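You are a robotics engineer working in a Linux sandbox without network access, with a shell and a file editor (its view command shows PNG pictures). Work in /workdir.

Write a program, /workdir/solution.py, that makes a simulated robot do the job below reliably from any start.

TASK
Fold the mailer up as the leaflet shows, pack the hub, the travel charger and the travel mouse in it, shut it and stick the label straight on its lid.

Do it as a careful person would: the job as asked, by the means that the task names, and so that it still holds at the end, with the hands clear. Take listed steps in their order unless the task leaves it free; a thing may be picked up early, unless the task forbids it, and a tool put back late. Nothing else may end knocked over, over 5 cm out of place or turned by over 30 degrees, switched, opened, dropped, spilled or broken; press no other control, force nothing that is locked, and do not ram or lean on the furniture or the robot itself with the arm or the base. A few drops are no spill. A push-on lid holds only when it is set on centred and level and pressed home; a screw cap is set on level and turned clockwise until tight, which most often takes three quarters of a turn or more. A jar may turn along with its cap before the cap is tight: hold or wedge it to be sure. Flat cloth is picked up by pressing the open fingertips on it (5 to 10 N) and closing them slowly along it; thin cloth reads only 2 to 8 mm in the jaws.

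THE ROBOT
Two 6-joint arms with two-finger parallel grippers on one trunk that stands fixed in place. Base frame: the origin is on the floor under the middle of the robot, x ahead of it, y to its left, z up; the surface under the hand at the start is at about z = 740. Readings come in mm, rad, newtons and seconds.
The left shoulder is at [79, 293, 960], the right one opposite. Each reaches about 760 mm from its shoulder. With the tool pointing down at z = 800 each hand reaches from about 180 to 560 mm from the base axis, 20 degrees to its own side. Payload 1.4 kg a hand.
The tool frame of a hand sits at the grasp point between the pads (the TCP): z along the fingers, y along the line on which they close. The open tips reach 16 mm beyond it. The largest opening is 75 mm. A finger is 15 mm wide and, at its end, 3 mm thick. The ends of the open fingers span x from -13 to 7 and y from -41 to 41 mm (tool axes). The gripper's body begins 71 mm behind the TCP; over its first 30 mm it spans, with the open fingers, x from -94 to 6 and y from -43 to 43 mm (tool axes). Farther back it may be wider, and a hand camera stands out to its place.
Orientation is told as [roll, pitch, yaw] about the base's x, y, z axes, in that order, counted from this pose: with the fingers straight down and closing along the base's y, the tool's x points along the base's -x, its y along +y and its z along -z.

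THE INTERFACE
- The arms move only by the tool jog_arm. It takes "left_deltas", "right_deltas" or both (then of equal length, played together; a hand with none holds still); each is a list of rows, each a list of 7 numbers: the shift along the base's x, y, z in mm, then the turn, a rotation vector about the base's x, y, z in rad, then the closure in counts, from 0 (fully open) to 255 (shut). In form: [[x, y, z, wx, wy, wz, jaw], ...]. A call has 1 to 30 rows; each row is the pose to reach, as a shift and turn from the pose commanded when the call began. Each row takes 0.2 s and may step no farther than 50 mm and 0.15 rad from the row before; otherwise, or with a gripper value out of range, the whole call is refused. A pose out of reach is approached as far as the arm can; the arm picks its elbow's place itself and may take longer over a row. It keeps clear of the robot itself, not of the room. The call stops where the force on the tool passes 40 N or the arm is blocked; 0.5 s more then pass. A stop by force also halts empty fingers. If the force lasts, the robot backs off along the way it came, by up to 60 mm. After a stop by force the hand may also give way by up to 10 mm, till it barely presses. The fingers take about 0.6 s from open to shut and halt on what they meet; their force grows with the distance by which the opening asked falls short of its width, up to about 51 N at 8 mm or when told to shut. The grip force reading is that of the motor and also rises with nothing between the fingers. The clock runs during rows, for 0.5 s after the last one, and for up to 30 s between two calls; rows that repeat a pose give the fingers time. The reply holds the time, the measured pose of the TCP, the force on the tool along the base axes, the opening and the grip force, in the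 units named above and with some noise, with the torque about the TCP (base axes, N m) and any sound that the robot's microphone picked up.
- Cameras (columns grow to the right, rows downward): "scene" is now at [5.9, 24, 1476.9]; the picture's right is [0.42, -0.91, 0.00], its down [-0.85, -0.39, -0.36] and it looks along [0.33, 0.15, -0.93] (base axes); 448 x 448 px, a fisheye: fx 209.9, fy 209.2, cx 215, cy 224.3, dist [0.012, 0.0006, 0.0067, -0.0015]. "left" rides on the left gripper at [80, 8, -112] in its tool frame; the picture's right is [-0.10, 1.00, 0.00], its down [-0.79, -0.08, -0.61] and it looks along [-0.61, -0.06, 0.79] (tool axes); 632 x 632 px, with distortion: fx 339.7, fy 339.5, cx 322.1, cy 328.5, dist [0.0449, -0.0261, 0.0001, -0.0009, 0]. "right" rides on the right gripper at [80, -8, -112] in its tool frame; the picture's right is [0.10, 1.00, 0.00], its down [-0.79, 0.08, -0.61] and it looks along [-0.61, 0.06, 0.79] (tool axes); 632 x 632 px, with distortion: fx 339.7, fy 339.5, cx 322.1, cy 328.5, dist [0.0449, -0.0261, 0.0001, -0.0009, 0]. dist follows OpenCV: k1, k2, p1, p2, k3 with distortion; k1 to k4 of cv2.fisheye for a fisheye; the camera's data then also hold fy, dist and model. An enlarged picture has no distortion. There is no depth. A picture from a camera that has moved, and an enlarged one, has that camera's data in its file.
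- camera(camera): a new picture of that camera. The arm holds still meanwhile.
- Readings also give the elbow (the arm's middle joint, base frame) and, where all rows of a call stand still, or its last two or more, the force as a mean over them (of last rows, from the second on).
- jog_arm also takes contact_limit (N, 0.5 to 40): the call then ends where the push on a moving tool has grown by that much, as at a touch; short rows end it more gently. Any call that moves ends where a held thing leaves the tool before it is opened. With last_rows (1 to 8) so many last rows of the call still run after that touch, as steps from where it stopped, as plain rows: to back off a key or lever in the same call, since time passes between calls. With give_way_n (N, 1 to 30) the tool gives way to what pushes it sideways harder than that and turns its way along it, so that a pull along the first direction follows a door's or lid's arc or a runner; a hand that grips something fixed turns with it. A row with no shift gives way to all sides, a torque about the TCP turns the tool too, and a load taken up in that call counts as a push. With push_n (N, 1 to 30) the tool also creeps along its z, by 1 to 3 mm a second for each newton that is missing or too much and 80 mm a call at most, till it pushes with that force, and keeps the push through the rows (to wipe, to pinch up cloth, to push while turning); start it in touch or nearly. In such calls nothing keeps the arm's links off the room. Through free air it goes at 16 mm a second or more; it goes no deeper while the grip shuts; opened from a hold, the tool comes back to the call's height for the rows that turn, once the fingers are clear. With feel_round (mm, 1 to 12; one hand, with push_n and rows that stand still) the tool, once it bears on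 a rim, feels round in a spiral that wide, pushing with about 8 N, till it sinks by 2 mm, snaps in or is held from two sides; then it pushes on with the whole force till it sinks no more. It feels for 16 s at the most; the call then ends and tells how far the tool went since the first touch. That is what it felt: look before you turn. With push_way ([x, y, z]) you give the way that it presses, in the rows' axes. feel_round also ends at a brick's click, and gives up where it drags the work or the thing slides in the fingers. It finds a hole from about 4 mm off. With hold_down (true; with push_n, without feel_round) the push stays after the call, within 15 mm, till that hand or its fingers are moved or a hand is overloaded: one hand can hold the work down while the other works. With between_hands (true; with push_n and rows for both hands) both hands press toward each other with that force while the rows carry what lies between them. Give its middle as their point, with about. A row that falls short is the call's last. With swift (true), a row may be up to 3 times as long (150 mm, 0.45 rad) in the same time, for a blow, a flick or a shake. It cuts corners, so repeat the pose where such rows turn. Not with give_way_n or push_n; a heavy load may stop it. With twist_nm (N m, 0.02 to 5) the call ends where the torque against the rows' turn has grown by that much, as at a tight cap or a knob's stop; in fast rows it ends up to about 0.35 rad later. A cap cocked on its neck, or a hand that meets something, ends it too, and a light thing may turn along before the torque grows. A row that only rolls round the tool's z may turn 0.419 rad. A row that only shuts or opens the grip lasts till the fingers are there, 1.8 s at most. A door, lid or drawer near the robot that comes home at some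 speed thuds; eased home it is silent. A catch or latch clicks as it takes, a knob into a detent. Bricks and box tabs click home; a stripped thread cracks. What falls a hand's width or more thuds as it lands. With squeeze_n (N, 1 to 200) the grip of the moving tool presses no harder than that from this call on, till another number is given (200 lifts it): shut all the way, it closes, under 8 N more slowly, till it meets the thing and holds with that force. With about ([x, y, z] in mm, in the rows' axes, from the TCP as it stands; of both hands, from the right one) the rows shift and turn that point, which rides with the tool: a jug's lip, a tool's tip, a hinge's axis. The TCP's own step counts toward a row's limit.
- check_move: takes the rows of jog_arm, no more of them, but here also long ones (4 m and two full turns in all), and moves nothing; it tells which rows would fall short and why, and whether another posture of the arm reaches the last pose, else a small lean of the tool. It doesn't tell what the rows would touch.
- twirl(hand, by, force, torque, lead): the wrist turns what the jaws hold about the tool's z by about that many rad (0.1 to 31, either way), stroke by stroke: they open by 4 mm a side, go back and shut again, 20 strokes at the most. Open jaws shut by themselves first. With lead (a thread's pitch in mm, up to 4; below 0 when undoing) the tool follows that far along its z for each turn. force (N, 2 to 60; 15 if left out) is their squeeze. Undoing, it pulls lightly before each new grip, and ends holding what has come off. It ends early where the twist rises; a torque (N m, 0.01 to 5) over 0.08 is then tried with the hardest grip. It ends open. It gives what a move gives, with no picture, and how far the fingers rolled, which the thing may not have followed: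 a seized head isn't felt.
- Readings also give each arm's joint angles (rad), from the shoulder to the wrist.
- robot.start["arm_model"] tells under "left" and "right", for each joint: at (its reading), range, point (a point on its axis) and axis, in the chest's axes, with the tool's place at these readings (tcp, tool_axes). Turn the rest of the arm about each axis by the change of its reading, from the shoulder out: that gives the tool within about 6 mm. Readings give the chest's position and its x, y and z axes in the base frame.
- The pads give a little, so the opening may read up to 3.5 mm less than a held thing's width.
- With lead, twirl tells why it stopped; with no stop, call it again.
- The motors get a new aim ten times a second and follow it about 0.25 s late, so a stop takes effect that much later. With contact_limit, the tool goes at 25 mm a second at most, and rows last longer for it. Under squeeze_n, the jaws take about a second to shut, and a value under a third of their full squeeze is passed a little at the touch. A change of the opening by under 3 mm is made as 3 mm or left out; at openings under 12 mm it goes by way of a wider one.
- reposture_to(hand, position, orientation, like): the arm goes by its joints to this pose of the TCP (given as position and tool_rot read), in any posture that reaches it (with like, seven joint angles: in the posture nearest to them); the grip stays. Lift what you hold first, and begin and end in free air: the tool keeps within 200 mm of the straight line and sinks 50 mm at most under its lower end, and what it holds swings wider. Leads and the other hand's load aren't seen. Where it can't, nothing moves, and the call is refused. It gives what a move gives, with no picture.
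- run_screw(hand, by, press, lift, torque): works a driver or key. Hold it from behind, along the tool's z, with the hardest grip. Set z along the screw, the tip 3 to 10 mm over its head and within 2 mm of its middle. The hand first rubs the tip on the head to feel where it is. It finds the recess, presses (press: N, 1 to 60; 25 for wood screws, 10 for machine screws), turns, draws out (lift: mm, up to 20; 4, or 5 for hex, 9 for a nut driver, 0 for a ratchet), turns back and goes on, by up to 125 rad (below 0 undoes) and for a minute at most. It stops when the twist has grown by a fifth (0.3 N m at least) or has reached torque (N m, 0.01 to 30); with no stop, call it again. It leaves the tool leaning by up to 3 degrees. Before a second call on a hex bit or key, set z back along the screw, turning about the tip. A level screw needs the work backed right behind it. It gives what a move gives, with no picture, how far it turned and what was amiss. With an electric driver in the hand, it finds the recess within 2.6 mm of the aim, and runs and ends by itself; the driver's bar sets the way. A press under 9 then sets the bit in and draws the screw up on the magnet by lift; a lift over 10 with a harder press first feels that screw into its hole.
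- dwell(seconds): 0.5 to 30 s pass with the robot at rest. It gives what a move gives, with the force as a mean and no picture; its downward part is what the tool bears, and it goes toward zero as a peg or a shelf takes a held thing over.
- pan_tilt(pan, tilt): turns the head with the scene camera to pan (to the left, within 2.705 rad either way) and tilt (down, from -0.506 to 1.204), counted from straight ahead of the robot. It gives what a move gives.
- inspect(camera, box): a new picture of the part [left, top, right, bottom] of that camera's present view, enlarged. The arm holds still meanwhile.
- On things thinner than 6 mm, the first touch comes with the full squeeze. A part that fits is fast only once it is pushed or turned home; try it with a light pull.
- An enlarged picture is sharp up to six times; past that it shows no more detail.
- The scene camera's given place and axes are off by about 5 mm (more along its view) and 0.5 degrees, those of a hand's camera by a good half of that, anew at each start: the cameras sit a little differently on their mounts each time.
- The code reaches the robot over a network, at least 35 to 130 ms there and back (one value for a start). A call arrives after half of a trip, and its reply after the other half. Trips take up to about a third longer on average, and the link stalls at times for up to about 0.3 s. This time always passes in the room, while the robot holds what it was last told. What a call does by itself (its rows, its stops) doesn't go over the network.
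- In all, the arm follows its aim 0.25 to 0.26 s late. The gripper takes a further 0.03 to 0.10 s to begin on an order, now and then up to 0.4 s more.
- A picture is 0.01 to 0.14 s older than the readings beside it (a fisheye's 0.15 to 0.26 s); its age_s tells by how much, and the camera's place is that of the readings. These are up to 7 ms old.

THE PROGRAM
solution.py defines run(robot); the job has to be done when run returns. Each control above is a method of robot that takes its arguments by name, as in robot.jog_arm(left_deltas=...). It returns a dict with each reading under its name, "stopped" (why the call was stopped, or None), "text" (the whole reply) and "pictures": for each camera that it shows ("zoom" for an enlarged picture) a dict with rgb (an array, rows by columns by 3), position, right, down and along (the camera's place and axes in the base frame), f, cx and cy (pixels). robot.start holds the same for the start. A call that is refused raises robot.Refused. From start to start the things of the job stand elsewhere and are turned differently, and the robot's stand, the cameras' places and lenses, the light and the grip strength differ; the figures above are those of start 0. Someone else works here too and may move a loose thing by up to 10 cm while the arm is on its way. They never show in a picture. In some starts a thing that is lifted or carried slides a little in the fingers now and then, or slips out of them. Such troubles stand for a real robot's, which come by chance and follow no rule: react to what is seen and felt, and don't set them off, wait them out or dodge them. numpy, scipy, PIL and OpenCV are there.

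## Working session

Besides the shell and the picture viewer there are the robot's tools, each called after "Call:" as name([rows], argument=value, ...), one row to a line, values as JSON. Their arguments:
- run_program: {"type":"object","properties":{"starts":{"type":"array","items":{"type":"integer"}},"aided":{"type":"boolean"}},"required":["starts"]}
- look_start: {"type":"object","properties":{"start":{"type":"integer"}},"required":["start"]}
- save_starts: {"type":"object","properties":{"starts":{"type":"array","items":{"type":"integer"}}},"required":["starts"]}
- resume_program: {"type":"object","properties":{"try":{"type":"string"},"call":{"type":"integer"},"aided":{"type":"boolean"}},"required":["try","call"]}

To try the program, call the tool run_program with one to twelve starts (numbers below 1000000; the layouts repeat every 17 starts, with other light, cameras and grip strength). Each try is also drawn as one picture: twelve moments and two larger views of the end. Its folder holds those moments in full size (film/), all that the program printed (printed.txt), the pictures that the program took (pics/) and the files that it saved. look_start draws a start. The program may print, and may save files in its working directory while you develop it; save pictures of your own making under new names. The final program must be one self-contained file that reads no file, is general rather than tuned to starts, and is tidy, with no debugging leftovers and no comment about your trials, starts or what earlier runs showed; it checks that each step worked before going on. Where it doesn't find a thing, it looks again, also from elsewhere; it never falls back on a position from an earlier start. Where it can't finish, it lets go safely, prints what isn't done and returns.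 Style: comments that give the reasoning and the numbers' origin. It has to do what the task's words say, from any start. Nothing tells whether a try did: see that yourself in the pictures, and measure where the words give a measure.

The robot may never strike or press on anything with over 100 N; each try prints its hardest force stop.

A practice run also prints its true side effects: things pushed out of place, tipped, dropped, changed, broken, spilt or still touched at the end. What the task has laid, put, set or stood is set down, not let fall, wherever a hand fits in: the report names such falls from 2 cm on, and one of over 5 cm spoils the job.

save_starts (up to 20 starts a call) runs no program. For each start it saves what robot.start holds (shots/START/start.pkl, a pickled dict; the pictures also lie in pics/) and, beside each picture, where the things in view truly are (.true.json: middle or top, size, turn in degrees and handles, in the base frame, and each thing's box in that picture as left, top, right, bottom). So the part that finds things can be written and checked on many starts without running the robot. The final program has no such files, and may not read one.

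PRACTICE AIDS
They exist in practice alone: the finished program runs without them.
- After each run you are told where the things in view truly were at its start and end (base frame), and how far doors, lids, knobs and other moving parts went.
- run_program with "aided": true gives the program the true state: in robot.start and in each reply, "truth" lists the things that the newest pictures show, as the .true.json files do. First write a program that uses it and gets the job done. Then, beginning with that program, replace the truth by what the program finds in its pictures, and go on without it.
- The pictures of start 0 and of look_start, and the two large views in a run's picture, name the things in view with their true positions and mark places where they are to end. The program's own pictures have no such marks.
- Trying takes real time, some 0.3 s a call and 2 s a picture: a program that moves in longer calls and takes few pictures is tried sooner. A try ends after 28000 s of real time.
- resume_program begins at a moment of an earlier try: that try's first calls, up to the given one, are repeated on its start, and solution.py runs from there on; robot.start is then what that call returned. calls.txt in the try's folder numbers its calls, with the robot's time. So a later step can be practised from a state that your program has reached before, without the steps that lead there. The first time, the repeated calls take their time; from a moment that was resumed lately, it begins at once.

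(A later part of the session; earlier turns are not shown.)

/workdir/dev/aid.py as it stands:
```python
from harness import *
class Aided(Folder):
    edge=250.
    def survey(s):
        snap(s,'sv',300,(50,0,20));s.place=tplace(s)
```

View /workdir/dev/a.png

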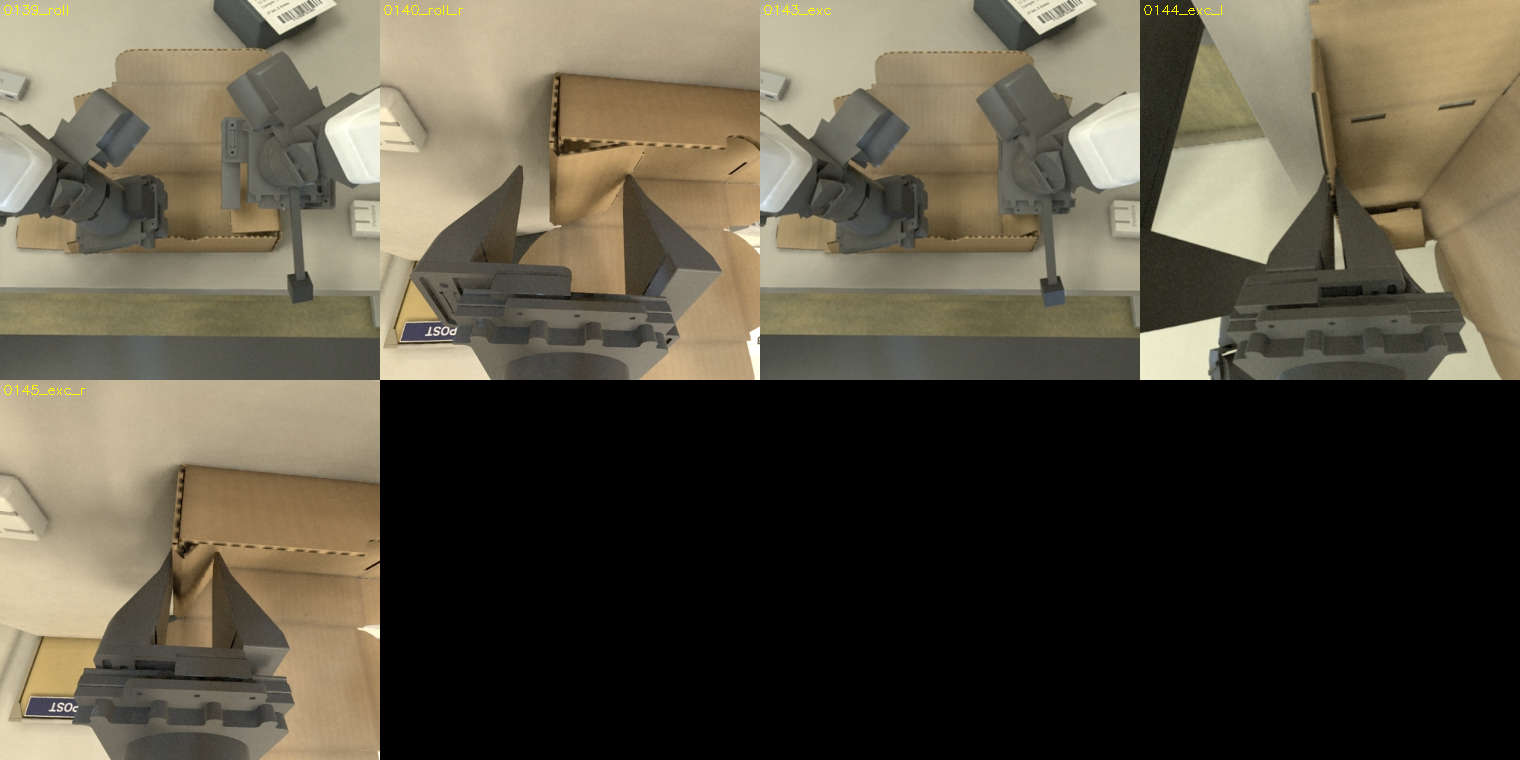

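```bash
cd /workdir && ls src dev && wc -l src/*.py dev/*.py && cat solution.py
```

```text
dev:
__pycache__
a.png
aid.py
b.png
cal.pkl
dry.py
edge.py
geo.py
harness.py
kin.py
lay.py
model.py
mont.py
opt.py
rect.py
show.sh
t1.py
t2.py
t3.py
t4.py
t5.py
t6.py
t7.py
t8.py
t9.py
tab.py
vis.py

src:
a_base.py
b_card.py
c_arm.py
d_blank.py
e_job.py
f_fold.py
  129 src/a_base.py
   75 src/b_card.py
  241 src/c_arm.py
  129 src/d_blank.py
   82 src/e_job.py
  216 src/f_fold.py
    5 dev/aid.py
   53 dev/dry.py
   15 dev/edge.py
   13 dev/geo.py
   76 dev/harness.py
   88 dev/kin.py
   26 dev/lay.py
   87 dev/model.py
   15 dev/mont.py
   14 dev/opt.py
   10 dev/rect.py
   20 dev/t1.py
   24 dev/t2.py
   42 dev/t3.py
   29 dev/t4.py
   16 dev/t5.py
   21 dev/t6.py
   17 dev/t7.py
   24 dev/t8.py
    4 dev/t9.py
   14 dev/tab.py
   56 dev/vis.py
 1541 total
import sys;sys.path.insert(0,'/workdir/dev')
from aid import *
@safe
def run(robot):
    j,fresh=begin(robot,Aided);L,R=j.arms[LEFT],j.arms[RIGHT];j.place=tplace(j) if tplace(j) is not None else j.place
    j.roll_side(R);ck(j,'rolled')
```

```bash
cd /workdir && cat src/a_base.py src/b_card.py src/c_arm.py
```

```text
"""Fold a roll-end mailer, pack three things in it, shut it and label it.

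Lengths are mm. Angles are degrees, except joint angles and rotation vectors (rad).
"""
import cv2
import numpy as np
from numpy.lib.stride_tricks import sliding_window_view
from scipy.ndimage import map_coordinates
from scipy.optimize import least_squares
from scipy.spatial.transform import Rotation

TABLE_Z = 740.0
LEFT, RIGHT = 1, -1                 # a side is the sign of y on that side
SIDES = (LEFT, RIGHT)
UP = np.array([0.0, 0.0, 1.0])


class Stuck(Exception):
    """A step did not work, nor did trying it again."""


# ---------------------------------------------------------------- geometry

def turn(vector):
    return cv2.Rodrigues(np.asarray(vector, float))[0]


def turn_vector(matrix):
    return Rotation.from_matrix(matrix).as_rotvec()


def about(axis, degrees):
    return turn(np.radians(degrees) * np.asarray(axis, float))


def pose(place, axes=np.eye(3)):
    out = np.eye(4)
    out[:3, :3], out[:3, 3] = axes, place
    return out


def invert(frame):
    return pose(-frame[:3, :3].T @ frame[:3, 3], frame[:3, :3].T)


def carry(frame, points):
    return np.asarray(points, float) @ frame[:3, :3].T + frame[:3, 3]


def nudge(six):
    return pose(six[:3], turn(six[3:6]))


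def blend(a, b, share):
    swing = turn_vector(b[:3, :3] @ a[:3, :3].T)
    return pose(a[:3, 3] + share * (b[:3, 3] - a[:3, 3]), turn(share * swing) @ a[:3, :3])


def apart(a, b):
    """Distance (mm) and angle (rad) between two poses."""
    cosine = (np.sum(a[:3, :3] * b[:3, :3]) - 1) / 2
    return np.linalg.norm(a[:3, 3] - b[:3, 3]), np.arccos(np.clip(cosine, -1, 1))


def on_table(x, y, heading):
    return pose([x, y, TABLE_Z], about(UP, heading))


def unit(vector):
    vector = np.asarray(vector, float)
    return vector / (np.linalg.norm(vector, axis=-1, keepdims=True) + 1e-12)


def cos(degrees):
    return np.cos(np.radians(degrees))


def sin(degrees):
    return np.sin(np.radians(degrees))


def bearing(vector):
    return np.degrees(np.arctan2(vector[1], vector[0]))


def wrap(degrees, period=360):
    return (degrees + period / 2) % period - period / 2


# ---------------------------------------------------------------- pictures

class Picture:
    """A camera's picture with its lens, and the pose that the camera is believed to have had."""

    def __init__(self, data, frame=None):
        self.data, self.rgb = data, data["rgb"]
        axes = Rotation.from_matrix(np.c_[data["right"], data["down"], data["along"]])
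        self.told = pose(data["position"], axes.as_matrix())
        self.frame = self.told if frame is None else frame

    def pixels(self, points, frame=None):
        data = self.data
        x, y, z = np.moveaxis(carry(invert(self.frame if frame is None else frame), points), -1, 0)
        k = data.get("dist")
        if data.get("model") == "fisheye":
            r = np.hypot(x, y) + 1e-9
            t = np.arctan2(r, z)
            scale = (t + k[0] * t ** 3 + k[1] * t ** 5 + k[2] * t ** 7 + k[3] * t ** 9) / r
            a, b = x * scale, y * scale
        else:
            a, b = x / np.maximum(z, 1e-3), y / np.maximum(z, 1e-3)
            if k is not None:
                r2 = np.minimum(a * a + b * b, 2.2)     # the polynomial holds only up to the corners
                scale = 1 + k[0] * r2 + k[1] * r2 ** 2 + k[4] * r2 ** 3
                a, b = (a * scale + 2 * k[2] * a * b + k[3] * (r2 + 2 * a * a),
                        b * scale + k[2] * (r2 + 2 * b * b) + 2 * k[3] * a * b)
        # cx and cy count from a pixel's corner, array indices from its middle.
        return np.stack([data["cx"] - 0.5 + data["f"] * a,
                         data["cy"] - 0.5 + data.get("fy", data["f"]) * b], -1)

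    def logs(self, blur=0.8):
        """Logarithms of red, green and blue: their differences don't depend on light or shade."""
        return np.log(cv2.GaussianBlur(self.rgb.astype(np.float32), (0, 0), blur) + 2)

    def sample(self, image, points):
        """The values of an image of this picture's size at a grid of points in the room."""
        at = self.pixels(points).astype(np.float32)
        return cv2.remap(image, at[..., 0], at[..., 1], cv2.INTER_LINEAR, borderValue=(np.nan,) * 3)


# ---------------------------------------------------------------- the mailer
# Its frame lies on the table under the middle of its floor: x toward the lid, y to the left, z up.
# The measures are those of the blank, taken from pictures of it straightened to the table's plane.

CARD = 2.8                          # thickness; the creases turn about its middle
FLOOR_X, FLOOR_Y = 56.5, 103.2      # from the middle to the creases of the walls
WALL = 57.0                         # from a wall's crease to its top
LID, TUCK = 110.0, 50.4
EAR_Y, WING_Y = 100.0, 92.0         # creases of the ears and of the lid's wings
RIM, INNER = 7.0, 55.0              # top strip and inner leaf of a double side wall

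# The left half of the blank's outline, from the tuck flap round to the thumb notch.
OUTLINE = np.array([
    (273.9, 0), (273.9, 67), (271, 77), (263.5, 84.4), (253.5, 87.3), (224, 87.3), (223, 92), (217, 92),
    (200, 140), (163, 140), (145.8, 130.3), (130.1, 118.4), (119.8, 105.3), (115.5, 92), (113.5, 92),
    (113, 100), (111.6, 101), (109.8, 127), (95.8, 152.3), (63, 152.3), (58.2, 149), (58.1, 160),
    (54.2, 160), (51.1, 222.2), (-51.1, 222.2), (-54.2, 160), (-58.1, 160), (-58.2, 149), (-63, 152.3),
    (-95.8, 152.3), (-109.8, 127), (-111.6, 101), (-113.4, 100), (-113.4, 11), (-105.5, 8), (-102, 0)])
OUTLINE = np.r_[OUTLINE, OUTLINE[-2:0:-1] * [1, -1]]


def rectangle(x0, x1, y0, y1):
    return [(x0, y0), (x1, y0), (x1, y1), (x0, y1)]


def list_panels():
    """{panel: (the panel it hangs on, a point of its crease, the way it lies from there, its corners)}."""
    top, lid, rim = FLOOR_X + WALL, FLOOR_X + WALL + LID, FLOOR_Y + WALL
    tuck = [(273.9, 67), (271, 77), (263.5, 84.4), (253.5, 87.3), (lid, 87.3)]
    panels = {
        "floor": (None, (0, 0), (1, 0), rectangle(-FLOOR_X, FLOOR_X, -FLOOR_Y, FLOOR_Y)),
        "front": ("floor", (-FLOOR_X, 0), (-1, 0), rectangle(-top, -FLOOR_X, -EAR_Y, EAR_Y)),
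        "back": ("floor", (FLOOR_X, 0), (1, 0), rectangle(FLOOR_X, top, -EAR_Y, EAR_Y)),
        "lid": ("back", (top, 0), (1, 0), rectangle(top, lid, -WING_Y, WING_Y)),
        "tuck": ("lid", (lid, 0), (1, 0), [(x, -y) for x, y in tuck[::-1]] + tuck)}
    ear = np.array([(58.2, EAR_Y), (111.6, EAR_Y), (109.8, 127), (95.8, 152.3), (63, 152.3), (58.2, 149)])
    wing = [(115.5, WING_Y), (217, WING_Y), (200, 140), (163, 140), (145.8, 130.3), (130.1, 118.4), (119.8, 105.3)]
    for side in SIDES:
        for name, parent, y, corners in [
                ("front ear", "front", EAR_Y, ear[::-1] * [-1, 1]),
                ("back ear", "back", EAR_Y, ear),
                ("wing", "lid", WING_Y, wing),
                ("outer", "floor", FLOOR_Y, rectangle(-58.1, 58.1, FLOOR_Y, rim)),
                ("rim", ("outer", side), rim, rectangle(-54.2, 54.2, rim, rim + RIM)),
                ("inner", ("rim", side), rim + RIM, [(-54, rim + RIM), (54, rim + RIM), (51.1, 222.2), (-51.1, 222.2)])]:
            panels[name, side] = (parent, (0, side * y), (0, side), np.array(corners)[::side] * [1, side])
    return {name: (parent, np.r_[point, CARD / 2], np.r_[way, 0], np.array(corners, float))
            for name, (parent, point, way, corners) in panels.items()}


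PANELS = list_panels()


def panel_frames(box, folds):
    """For each panel the pose that takes its points in the flat blank to where the folds put them."""
    frames = {None: box}
    for name, (parent, point, way, _) in PANELS.items():
        bend = about([way[1], -way[0], 0], folds.get(name, 0.0))
        frames[name] = frames[parent] @ pose(point - bend @ point, bend)
    del frames[None]
    return frames


def edge_points(corners, spacing, shortest=10.0):
    """Points along the edges of an anticlockwise polygon, and the outward normal at each."""
    points, normals = [], []
    for a, b in zip(corners, np.roll(corners, -1, 0)):
        length, way = np.linalg.norm(b - a), unit(b - a)
        if length >= shortest:
            for t in np.linspace(2.5, length - 2.5, max(2, int(length / spacing))):
                points.append([*(a + way * t), 0])
                normals.append([way[1], -way[0], 0])
    return np.array(points), np.array(normals)


# ---------------------------------------------------------------- the arms

JOINTS = [0, 1, 3, 4, 5, 6]         # the third of the seven readings is no joint
STRAIGHT_DOWN = np.diag([-1.0, 1.0, -1.0])
TIP = pose([0, 0, 16])              # poses of a hand are those of the point between its fingers' ends
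FULL_OPENING = 75.0
# Joint angles with the hand high up and outside the head camera's view of the table.
PARKED = np.array([-0.55, -0.05, 1.75, 1.40, 1.57, -0.5])
# N m for each rad that a joint lags behind its command, from pressing on the table.
STIFFNESS = np.array([300.0, 280.0, 250.0, 22.0, 15.0, 10.0])

# An arm's errors: the pose of its foot (6 numbers), the zero of each joint (6), the seat of its
# camera (6) and the sag of each joint (6, rad per N m). USUAL and SPREAD are what is expected.
FOOT, ZERO, SEAT, SAG = (slice(i, i + 6) for i in range(0, 24, 6))
USUAL = np.r_[np.zeros(18), 0, 0.001, 0.0003, 0.007, 0.007, 0]
SPREAD = np.r_[15, 15, 10, 0.02, 0.02, 1e-6, 0.02, 0.02, 0.02, 0.06, 0.06, 0.06,
               3, 3, 4, 0.006, 0.006, 0.006, 1e-6, 0.0005, 0.0007, 0.002, 0.002, 1e-6]
PLAY = np.array([1.5, 0.5, 0.25, 0.3, 0.55, 0.4]) / 1000    # half the backlash of each gear
LINK_KG = np.array([1.47, 0.98, 0.47, 0.4, 0.6])            # rough; the sag is fitted against them


def hand(yaw=0.0, lean=0.0, toward=0.0):
    """Axes of a hand whose camera looks along yaw, leant so that its fingers point toward a bearing."""
    return about([sin(toward), -cos(toward), 0], lean) @ about(UP, yaw) @ STRAIGHT_DOWN


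class Arm:
    def __init__(self, start, side):
        self.side, self.name = side, "left" if side == LEFT else "right"
        model = start["arm_model"][self.name]
        chest = pose(start["chest position"], np.transpose(start["chest axes"]))
        self.zero = np.array(model["at"])[JOINTS]
        self.low, self.high = np.array(model["range"])[JOINTS].T + [[0.02], [-0.02]]
        self.points = carry(chest, np.array(model["point"])[JOINTS])
        self.axes = unit(np.array(model["axis"])[JOINTS] @ chest[:3, :3].T)
        self.tool = chest @ pose(model["tcp"], Rotation.from_matrix(np.transpose(model["tool_axes"])).as_matrix())
        self.errors = USUAL.copy()
        self.sightings = []
        self.finger_ends = []
        self.opening = FULL_OPENING
        self.read(start)
        self.mount = invert(self.reading) @ Picture(start["pictures"][self.name]).told
        self.goal = self.joints.copy()      # where the joints are meant to be ...
        self.push = np.zeros(3)             # ... the force meant for the fingertips there ...
        self.command = self.reading         # ... and the pose of the TCP that was asked for that
        self.trim = np.zeros(3)             # added to each command, for what the tool rests off it
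        self.slack = np.zeros(6)            # how far each link trails its motor within the backlash

    def read(self, reply):
        turned = Rotation.from_euler("xyz", reply[self.name + "_tool_rot"]).as_matrix()
        self.reading = pose(reply[self.name + "_position"], turned @ STRAIGHT_DOWN)
        self.gap = reply[self.name + "_opening"]
        self.force = np.array(reply.get(self.name + "_mean force", reply[self.name + "_ft_force"]))
        # The pose is read more finely than the joints are, so the joints are worked out from it.
        coarse = np.array(reply[self.name + "_joint angles"])[JOINTS]
        self.joints = self.solve(self.reading, coarse, lambda q: self.chain(q)[0], limited=False)[0]

    def chain(self, joints):
        """The TCP's pose as it would be read, and a point on and the direction of each joint's axis."""
        axes, place = np.eye(3), np.zeros(3)
        points, ways = np.empty((6, 3)), np.empty((6, 3))
        for i in range(6):
            points[i], ways[i] = axes @ self.points[i] + place, axes @ self.axes[i]
            axes = axes @ turn(self.axes[i] * (joints[i] - self.zero[i]))
            place = points[i] - axes @ self.points[i]
        return pose(place, axes) @ self.tool, points, ways

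    def weight(self, joints):
        """The torque of the arm's own weight on each joint."""
        tool, points, ways = self.chain(joints)
        middles = np.r_[(points[1:4] + points[2:5]) / 2, points[5:], [carry(tool, [-44, 0, -90])]]
        mass = np.cumsum(LINK_KG[::-1])[::-1, None]
        lever = np.cumsum((middles * LINK_KG[:, None])[::-1], 0)[::-1] - mass * points[1:]
        return np.r_[0, 0.00981 * (lever[:, 0] * ways[1:, 1] - lever[:, 1] * ways[1:, 0])]

    def tip_at(self, joints, errors=None):
        """Where the fingertips truly are when the joints read so."""
        errors = self.errors if errors is None else errors
        foot = pose(self.points[0]) @ nudge(errors[FOOT]) @ pose(-self.points[0])
        return foot @ self.chain(joints + errors[ZERO] + errors[SAG] * self.weight(joints))[0] @ TIP

    def camera_seat(self, errors=None):
        return invert(TIP) @ self.mount @ nudge((self.errors if errors is None else errors)[SEAT])

    @property
    def tip(self):
        return self.tip_at(self.joints - self.slack)

    @property
    def aim(self):
        return self.tip_at(self.goal)

    def solve(self, target, joints, forward=None, limited=True):
        """Joint angles near the given ones for a pose, and by how much (mm) they miss it."""
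        forward = forward or self.tip_at
        for _ in range(40):
            now = forward(joints)
            # A turn is weighed by the 200 mm from the wrist to the fingers.
            miss = np.r_[target[:3, 3] - now[:3, 3], 200 * turn_vector(target[:3, :3] @ now[:3, :3].T)]
            if miss @ miss < 0.002:
                break
            tool, points, ways = self.chain(joints)
            slopes = np.c_[np.cross(ways, tool[:3, 3] - points), 200 * ways]
            step = np.linalg.solve(slopes @ slopes.T + 25 * np.eye(6), slopes @ miss)
            joints = joints + step * min(1, 0.4 / (abs(step).max() + 1e-9))
            if limited:
                joints = np.clip(joints, self.low, self.high)
        return joints, np.linalg.norm(miss)

    def posture(self, target):
        """Joint angles for a pose with the elbow up and the wrist unflipped, or None if out of reach."""
        way = target[:2, 3] - self.points[0, :2]
        seed = np.array([-self.side * np.arctan2(way[1], way[0]), 0.6, 1.6, 0.8, 1.57, 0.0])
        joints, miss = self.solve(target, seed)
        return joints if miss < 1 else None

    def asked(self, joints, push):
        """The pose to command so that the soft joints press with that force where they are stopped."""
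        tool, points, ways = self.chain(joints)
        torques = np.cross(ways, (tool @ TIP)[:3, 3] - points) @ push / 1000
        return pose(self.trim) @ self.chain(np.clip(joints + torques / STIFFNESS, self.low, self.high))[0]

    # A plan is a list of steps (joints, push, opening), one for each 0.2 s.

    def along(self, poses, speed=100.0, push=(0, 0, 0), opening=None):
        """Plan straight lines through the poses at a speed (mm/s); push and opening may be one for each."""
        pushes = np.broadcast_to(np.asarray(push, float), (len(poses), 3))
        openings = np.broadcast_to(self.opening if opening is None else opening, len(poses))
        plan, joints, last = [], self.goal, (self.aim, self.push, self.opening)
        for now in zip(poses, pushes, openings):
            far, wide = apart(last[0], now[0])
            # A push grows by 3 N a step at most, so that it doesn't come as a blow.
            count = int(np.ceil(max(max(far, 200 * wide) / (0.2 * speed), np.linalg.norm(now[1] - last[1]) / 3, 1)))
            for share in np.arange(1, count + 1) / count:
                joints, miss = self.solve(blend(last[0], now[0], share), joints)
                if miss > 6:
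                    raise Stuck(f"the {self.name} hand can't reach {np.round(now[0][:3, 3])}")
                plan.append((joints, last[1] + share * (now[1] - last[1]), last[2] + share * (now[2] - last[2])))
            last = now
        return plan

    def swing(self, joints, opening=None):
        """Plan a move through free air by the joints."""
        count = int(np.ceil(abs(joints - self.goal).max() / 0.12)) + 1
        opening = self.opening if opening is None else opening
        return [(self.goal + (joints - self.goal) * i / count, np.zeros(3), opening) for i in range(1, count + 1)]


class Rig:
    """The robot, with the errors of its arms and cameras taken out."""

    def __init__(self, robot):
        self.robot = robot
        self.arms = {side: Arm(robot.start, side) for side in SIDES}
        self.reply = robot.start
        self.head = None                # the head camera's whole picture; the head then stays put

    def note(self, reply):
        self.reply = reply
        for arm in self.arms.values():
            arm.read(reply)
        return reply

    def anchor(self, arm):
        """Command the pose that the arm is in: rows count from the command, so it has to be known."""
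        turned = Rotation.from_matrix(arm.reading[:3, :3] @ STRAIGHT_DOWN).as_euler("xyz")
        arm.command, arm.goal, arm.push = arm.reading, arm.joints.copy(), np.zeros(3)
        try:
            self.note(self.robot.reposture_to(hand=arm.name, position=arm.command[:3, 3].tolist(),
                                              orientation=turned.tolist(),
                                              like=self.reply[arm.name + "_joint angles"]))
        except self.robot.Refused:
            pass                        # the reading is within a millimetre or two of the command

    def play(self, plans, **options):
        """Run the plans {arm: plan} together. Returns what was heard meanwhile."""
        count = max(len(plan) for plan in plans.values())
        steps = {arm: [(arm.command, arm.opening)] for arm in plans}
        for i in range(count):
            ends = {arm: plan[min(i, len(plan) - 1)] for arm, plan in plans.items()}
            asked = {arm: arm.asked(*end[:2]) for arm, end in ends.items()}
            # A row may step 50 mm and 0.15 rad.
            parts = int(max(max(np.divide(apart(steps[arm][-1][0], asked[arm]), (48, 0.145))) for arm in plans)) + 1
            for arm, (joints, push, opening) in ends.items():
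                last = steps[arm][-1][0]
                steps[arm] += [(blend(last, asked[arm], (k + 1) / parts), opening) for k in range(parts)]
                arm.slack = np.clip(arm.slack + joints - arm.goal, -PLAY, PLAY)
                arm.goal, arm.push, arm.opening = joints, push, opening
        heard, first = "", 1
        while first < len(next(iter(steps.values()))):
            rows = {}
            for arm in plans:
                part = steps[arm][first:first + 30]
                rows[arm.name + "_deltas"] = [
                    [*(to[:3, 3] - arm.command[:3, 3]).tolist(),
                     *turn_vector(to[:3, :3] @ arm.command[:3, :3].T).tolist(),
                     float(np.clip(255 * (1 - opening / FULL_OPENING), 0, 255))] for to, opening in part]
                arm.command = part[-1][0]
            reply = self.note(self.robot.jog_arm(**rows, **options))
            heard, first = heard + reply["text"], first + 30
            if reply["stopped"] or "out of reach" in reply["text"]:
                for arm in plans:
                    self.anchor(arm)
                raise Stuck(f"a move ended early: {reply['stopped'] or 'out of reach'}")
        return heard

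    def move(self, arm, poses, speed=100.0, push=(0, 0, 0), opening=None, **options):
        return self.play({arm: arm.along(poses, speed, push, opening)}, **options)

    def settle(self, *arms):
        """In free air, take out what the hands have come to rest off their aims."""
        for _ in range(2):
            off = {arm: arm.aim[:3, 3] - arm.tip[:3, 3] for arm in arms}
            arms = [arm for arm in arms if np.linalg.norm(off[arm]) > 1.2]
            for arm in arms:
                arm.trim = np.clip(arm.trim + 0.8 * off[arm], -12, 12)
            if arms:
                self.play({arm: arm.along([arm.aim]) * 2 for arm in arms})

    def rest(self, seconds=0.5):
        self.note(self.robot.dwell(seconds=seconds))

    def aim_head(self, pan=0.0, tilt=1.1):
        self.note(self.robot.pan_tilt(pan=pan, tilt=tilt))
        self.rest()
        self.head = Picture(self.robot.camera(camera="scene")["pictures"]["scene"])

    def look(self, points):
        """An enlarged picture from the head that takes in the points."""
        at = self.head.pixels(points)
        size = self.head.rgb.shape[0]
        half = min(max(np.ptp(at, axis=0).max() / 2 + 2, 20), size / 2)
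        middle = np.clip((at.min(0) + at.max(0)) / 2, half, size - half)
        box = [int(v) for v in np.r_[middle - half, middle + half].round()]
        return Picture(self.robot.inspect(camera="scene", box=box)["pictures"]["zoom"], self.head.frame)

    def look_from(self, arm):
        data = self.robot.camera(camera=arm.name)["pictures"][arm.name]
        return Picture(data, arm.tip @ arm.camera_seat())
```

```bash
cd /workdir && cat src/f_fold.py
```

```text
def folded(panel, point, folds, flat="floor"):
    """Where the folds put a point of the flat blank while one panel stays on the table."""
    frames = panel_frames(np.eye(4), folds)
    return carry(invert(frames[flat]) @ frames[panel], point)


def hook(edge, way, tilt, depth, lean, opening):
    """The step that puts the outer fingertip a depth past the edge of a panel which stands at a tilt."""
    slant = min(lean, 90 - tilt)        # the pad bears on the edge, or the tip on the face
    return edge - depth * (way * sin(slant) + UP * cos(slant)), lean, opening


def across(way, tilt, force):
    """A force square to a tilted panel, folding it further."""
    return force * (UP * cos(tilt) - way * sin(tilt))


# Where a fingertip may press to drag the blank: on small panels far from its middle.
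DRAG_POINTS = np.array([(x, side * y, CARD) for side in SIDES for x, y in [
    (30, 185), (-30, 185), (30, 130), (-30, 130), (-85, 122), (-85, 40), (0, 60), (85, 122), (180, 110), (245, 55),
    (170, 30)]])


class Folder(Bench):
    def spot(self, place, axes, point=(0, 0, 0)):
        """The pose of a hand that has a point of its own at a place; place and axes in the mailer's frame."""
        return self.box @ pose(np.asarray(place, float) - axes @ point, axes)

    def hop(self, targets, height=70.0):
        """Bring hands {arm: (pose, opening)} to poses by way of a height over the table."""
        plans = {}
        for arm, (target, opening) in targets.items():
            ends = [pose([0, 0, max(0, TABLE_Z + height - end[2, 3])]) @ end for end in (arm.aim, target)]
            plans[arm] = arm.along([*ends, target], 180, opening=[arm.opening, opening, opening])
        self.play(plans)
        self.settle(*targets)

    def hold(self, arm, place, axes, force=16.0, height=70.0):
        target = self.spot([*place, CARD], axes)
        self.hop({arm: (pose(6 * UP) @ target, 0)}, height)
        self.move(arm, [target, target], 30, [(0, 0, 0), -force * UP])

    def unhold(self, *arms):
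        self.play({arm: arm.along([arm.tip, pose(30 * UP) @ arm.tip], 80) for arm in arms})

    def drag(self, goal, points):
        """Drag the blank to a place under two fingertips."""
        tracks = np.array([carry(on_table(*place), points) for place in np.linspace(self.place, goal, 6)])
        ways = {}
        for arm in self.arms.values():
            axes = mirrored(arm.side, 30, 20, 50)
            for i in np.argsort(-(arm.side * tracks[..., 1]).min(0)):
                way = [pose(point, axes) for point in tracks[:, i]]
                if tracks[:, i, 0].min() > self.edge + 12 and all(arm.posture(way[k]) is not None for k in (0, 3, 5)):
                    ways[arm] = way
                    break
        self.hop({arm: (pose(6 * UP) @ way[0], 0) for arm, way in ways.items()})
        self.play({arm: arm.along(way[:1] * 2, 30, [(0, 0, 0), -7 * UP]) for arm, way in ways.items()})
        self.play({arm: arm.along(way[1:], 80, 4 * unit(np.diff(way, axis=0)[:, :3, 3]) - 7 * UP) for arm, way in ways.items()})
        state(self, "dragged", *ways)
        self.unhold(*ways)

    def slide(self, goal, points=DRAG_POINTS):
        for _ in range(8):
            step = np.r_[goal[:2] - self.place[:2], wrap(goal[2] - self.place[2])]
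            if np.linalg.norm(step * [1, 1, 3]) < 14:
                return
            self.drag(self.place + step / np.ceil(abs(step[2]) / 50 + 1e-6), points)
            self.survey()

    def deflection(self, arm, way):
        """How far a hand is pressed off its aim, along a direction of the mailer."""
        return (arm.tip - arm.aim)[:3, 3] @ self.box[:3, :3] @ way

    def lead(self, arm, way, axes, steps, speed=70.0, push=(0, 0, 0)):
        """Lead the fingertip that is outermost along a way through steps (place, lean against the way, opening)."""
        pad = np.array([0, np.sign(axes[:, 1] @ way) / 2, 0])
        poses = [self.spot(place, about(np.cross(UP, way), lean) @ axes, opening * pad) for place, lean, opening in steps]
        return self.move(arm, poses, speed, np.asarray(push, float) @ self.box[:3, :3].T, [step[2] for step in steps])

    def stroke(self, arm, steps, speed=100.0, push=(0, 0, 0)):
        """Lead the shut fingers' ends through steps (place, axes)."""
        return self.move(arm, [self.spot(*step) for step in steps], speed, np.asarray(push, float) @ self.box[:3, :3].T, 0)

    def crease_front(self):
        arm, out, y = self.arms[RIGHT], PANELS["front"][2], -40

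        def at(reach, back, front, depth=0.0):
            return folded("front", [-FLOOR_X - reach, y, depth], {"back": back, "front": front}, "back")
        down = hand(0, 22, 0)[:, 2]
        self.lead(arm, out, hand(90), [(at(WALL + 12, 0, 0) + 50 * UP, 10, 70), (at(WALL + 7, 0, 0) - 10 * UP, 22, 70)], 120)
        state(self, "under", arm)
        self.lead(arm, out, hand(90), [(at(WALL - max(0, 6 - back / 7), back, 0) + depth * down, 22, opening) for back, depth, opening in
                                 [(0, 10, 70), (6, 15, 60), (20, 15, 50), (35, 16, 40), (50, 20, 30), (66, 22, 20)]], 90)
        self.lead(arm, out, hand(90), [(at(35, 66, 0, CARD / 2), 24, 0)] * 3)
        self.lead(arm, out, hand(90), [(at(35, back, tilt - back, CARD / 2), 90 - tilt, 0) for back, tilt in
                                 [(50, 72), (33, 82), (16, 95), (0, 110)]], 70, np.outer([1, 2, 3, 4], -UP))
        state(self, "down", arm)
        self.lead(arm, out, hand(90), [(at(reach, 0, front), lean, opening) for reach, front, lean, opening in
                                 [(36, 110, -20, 10), (40, 112, -18, 24), (44, 122, -12, 24), (44, 132, -10, 24), (44, 142, -10, 24)]], 40,
                  [(3, 0, -3), (5, 0, -2.5), (5, 0, -3), (4.5, 0, -4), (4.5, 0, -8)])
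        self.rest(7)
        state(self, "over", arm)
        snap(self, "over")
        self.lead(arm, out, hand(90), [(at(42, 5, 110), 5, 40), (at(35, 10, 60), 18, 75), (at(12, 0, 0) + 4 * UP, 20, 75)])
        snap(self, "free")

    def raise_lid(self):
        arm, holder, out, y = self.arms[RIGHT], self.arms[LEFT], PANELS["front"][2], -40
        angles = (10, 25, 40, 55, 68)
        self.lead(arm, out, hand(90), [hook(folded("floor", [-FLOOR_X, y, 0], {"back": back}, "back"), out, back, 14, 20, 75)
                                 for back in angles], 100, [across(out, back, 1.5) for back in angles])
        self.rest(4)
        state(self, "cranked", arm)

        def wall(back, front, depth=CARD / 2):
            return folded("front", [-FLOOR_X - 35, y, depth], {"back": back, "front": front}, "back")
        self.lead(arm, out, hand(90), [hook(folded("floor", [-FLOOR_X, y, 0], {"back": 30}, "back"), out, 30, 10, 15, 75),
                                 (wall(30, 75, -25), -12, 60)], 100)
        self.lead(arm, out, hand(90), [(wall(30, 74), -14, 0)] * 3)
        state(self, "gripped", arm)
        self.move(holder, [holder.tip, pose(25 * UP) @ holder.tip, self.spot([60, 190, 90], mirrored(LEFT, 60, 25, 90))], 150)
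        self.lead(arm, out, hand(90), [(wall(15, 80), -5, 0), (wall(0, 85), 5, 0)], 70, [(0, 0, 0), -3 * UP])
        self.hold(holder, (10, 195), mirrored(LEFT, 60, 38, 90), 22, 30)
        self.lead(arm, out, hand(90), [(wall(0, 85, -15), 5, 30), (wall(0, 85, -15) + 60 * UP, 5, 30)], 120)
        snap(self, "lid up")

    def crease_back(self):
        arm, out = self.arms[RIGHT], PANELS["back"][2]

        def step(back, lid, inboard=20.0):
            below = np.interp(back + lid, [0, 60, 90, 110], [25, 17, 8, 3])
            return (folded("tuck", [242, inboard - 87.3, -below], {"back": back, "lid": lid}),
                    hand(np.interp(back, [50, 110], [-10, 60]), np.interp(back, [80, 140], [50, 30]), np.interp(back, [20, 70], [68, 90])))
        first = step(14, 0, -22)
        self.stroke(arm, [((0, -130, 150), hand(20, 30, 70)), (first[0] + [-10, -25, 80], first[1]), first, step(14, 0)], 170)
        snap(self, "hooked")
        self.stroke(arm, [step(*angles) for angles in [(30, 3), (45, 8), (60, 12), (75, 15), (90, 16)]], 150)
        snap(self, "b90")
        self.stroke(arm, [step(*angles) for angles in [(107, 17), (124, 18), (139, 18)]], 130, across(out, 140, 1.2))
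        self.rest(8)
        snap(self, "over")
        state(self, "over", arm)
        self.stroke(arm, [step(*angles) for angles in [(120, 14), (100, 9), (80, 3), (68, 0), (68, 0, -50)]], 170)
        snap(self, "free")

    def front_grip(self, side, angle):
        return self.spot(folded("front", [-FLOOR_X - 30, side * 78, CARD / 2], {"front": angle}),
                         about([0, 1, 0], angle - 90) @ mirrored(side, 90, 28, 90))

    def grip_front(self, arm):
        """Take the front wall near the hand's own end, and press the mailer on the table by it."""
        target = self.front_grip(arm.side, 78)
        self.hop({arm: (pose(45 * UP) @ target, 36)}, 100)
        self.move(arm, [target] * 4, 80, opening=[36, 0, 0, 0])
        self.move(arm, [target], 80, -10 * UP)
        state(self, "front gripped", arm)

    def fold_ear(self, arm, wall):
        side, sign = arm.side, PANELS[wall][2][0]
        ear, axes = (wall + " ear", side), mirrored(side, -70, 33, 60)

        def step(angle, reach=40.0):
            return folded(ear, [sign * (FLOOR_X + 20), side * (EAR_Y + reach), -4], {wall: 82, ear: angle}), axes
        first = step(-35, 45)[0]
        outside = first + [0, side * 35, 0]
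        self.stroke(arm, [(outside + 70 * UP, axes), (outside + 5 * UP, axes), (first, axes)], 170)
        angles = np.array([0, 30, 60, 90, 115, 142])
        self.stroke(arm, [step(angle) for angle in angles], 70, 1.8 * np.c_[-sign * cos(angles), -side * sin(angles), 0 * angles])
        self.rest(6)
        snap(self, "ear over")
        state(self, "ear over", arm)
        self.stroke(arm, [step(100), step(55), (step(55)[0] + [0, side * 30, 70], axes)], 150)
        snap(self, "ear")

    def raise_side(self, arm):
        side, holder = arm.side, self.arms[-arm.side]
        out, held = PANELS["outer", side][2], holder.aim

        def step(outer, opening):
            give = min(outer / 3, 10)
            folds = {("outer", side): outer, ("rim", side): give, ("inner", side): give}
            return hook(folded(("inner", side), [-15, side * 222.2, 0], folds), out, outer + 2 * give, 16, 28, opening)
        self.move(holder, [pose(held[:3, 3] + 18 * UP, about(self.box[:3, 0], side * 5) @ held[:3, :3])], 60)
        self.lead(arm, out, hand(), [((-15, side * 234, 80), 20, 60), ((-15, side * 232, 4), 25, 60), ((-15, side * 212, 5), 28, 60)], 140)
        snap(self, "under")
        self.lead(arm, out, hand(), [step(20, 55)], 80)
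        self.move(holder, [held, held], 60, [(0, 0, 0), -10 * UP])
        snap(self, "propped")
        self.lead(arm, out, hand(0, 25), [step(35, 50), step(50, 40), step(65, 30), step(80, 30)], 100)
        snap(self, "raised")

    def roll_side(self, arm):
        side, axes = arm.side, hand(0, 25)
        out = PANELS["outer", side][2]

        def face(tilt):
            folds = {("outer", side): 90, ("rim", side): tilt / 2 - 45, ("inner", side): tilt / 2 - 45}
            return folded(("inner", side), [-12, side * 207, 0], folds)
        self.move(self.arms[-side], [self.front_grip(-side, 87)], 60, -10 * UP)
        tilts = (120, 140, 160, 185, 185, 185)
        self.lead(arm, out, axes, [(face(tilt), 22, opening) for tilt, opening in zip(tilts, (30, 30, 30, 25, 10, 0))], 70,
                  [across(out, tilt, 2.5) for tilt in tilts])
        for steps in ([(160, 0), (160, 25), (160, 50), (160, 75), (182, 75), (208, 75)],
                      [(208, 65), (208, 55), (210, 44), (225, 38), (240, 30)]):
            self.lead(arm, -out, axes, [(face(tilt), 0, opening) for tilt, opening in steps], 70,
                      [(0, 0, 2.5 * cos(tilt)) for tilt, _ in steps])
            state(self, "roll", arm)
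            snap(self, "roll", hands=[side])
        self.lead(arm, -out, axes, [((-12, side * (105 - opening), 20), 0, opening) for opening in (22, 14, 6, 6, 6)], 50)
        state(self, "squeezed", arm)
        snap(self, "squeezed", hands=[side])
        self.move(arm, [arm.aim, arm.aim, pose(60 * UP) @ arm.aim], opening=30)
        snap(self, "rolled", hands=[side])
```

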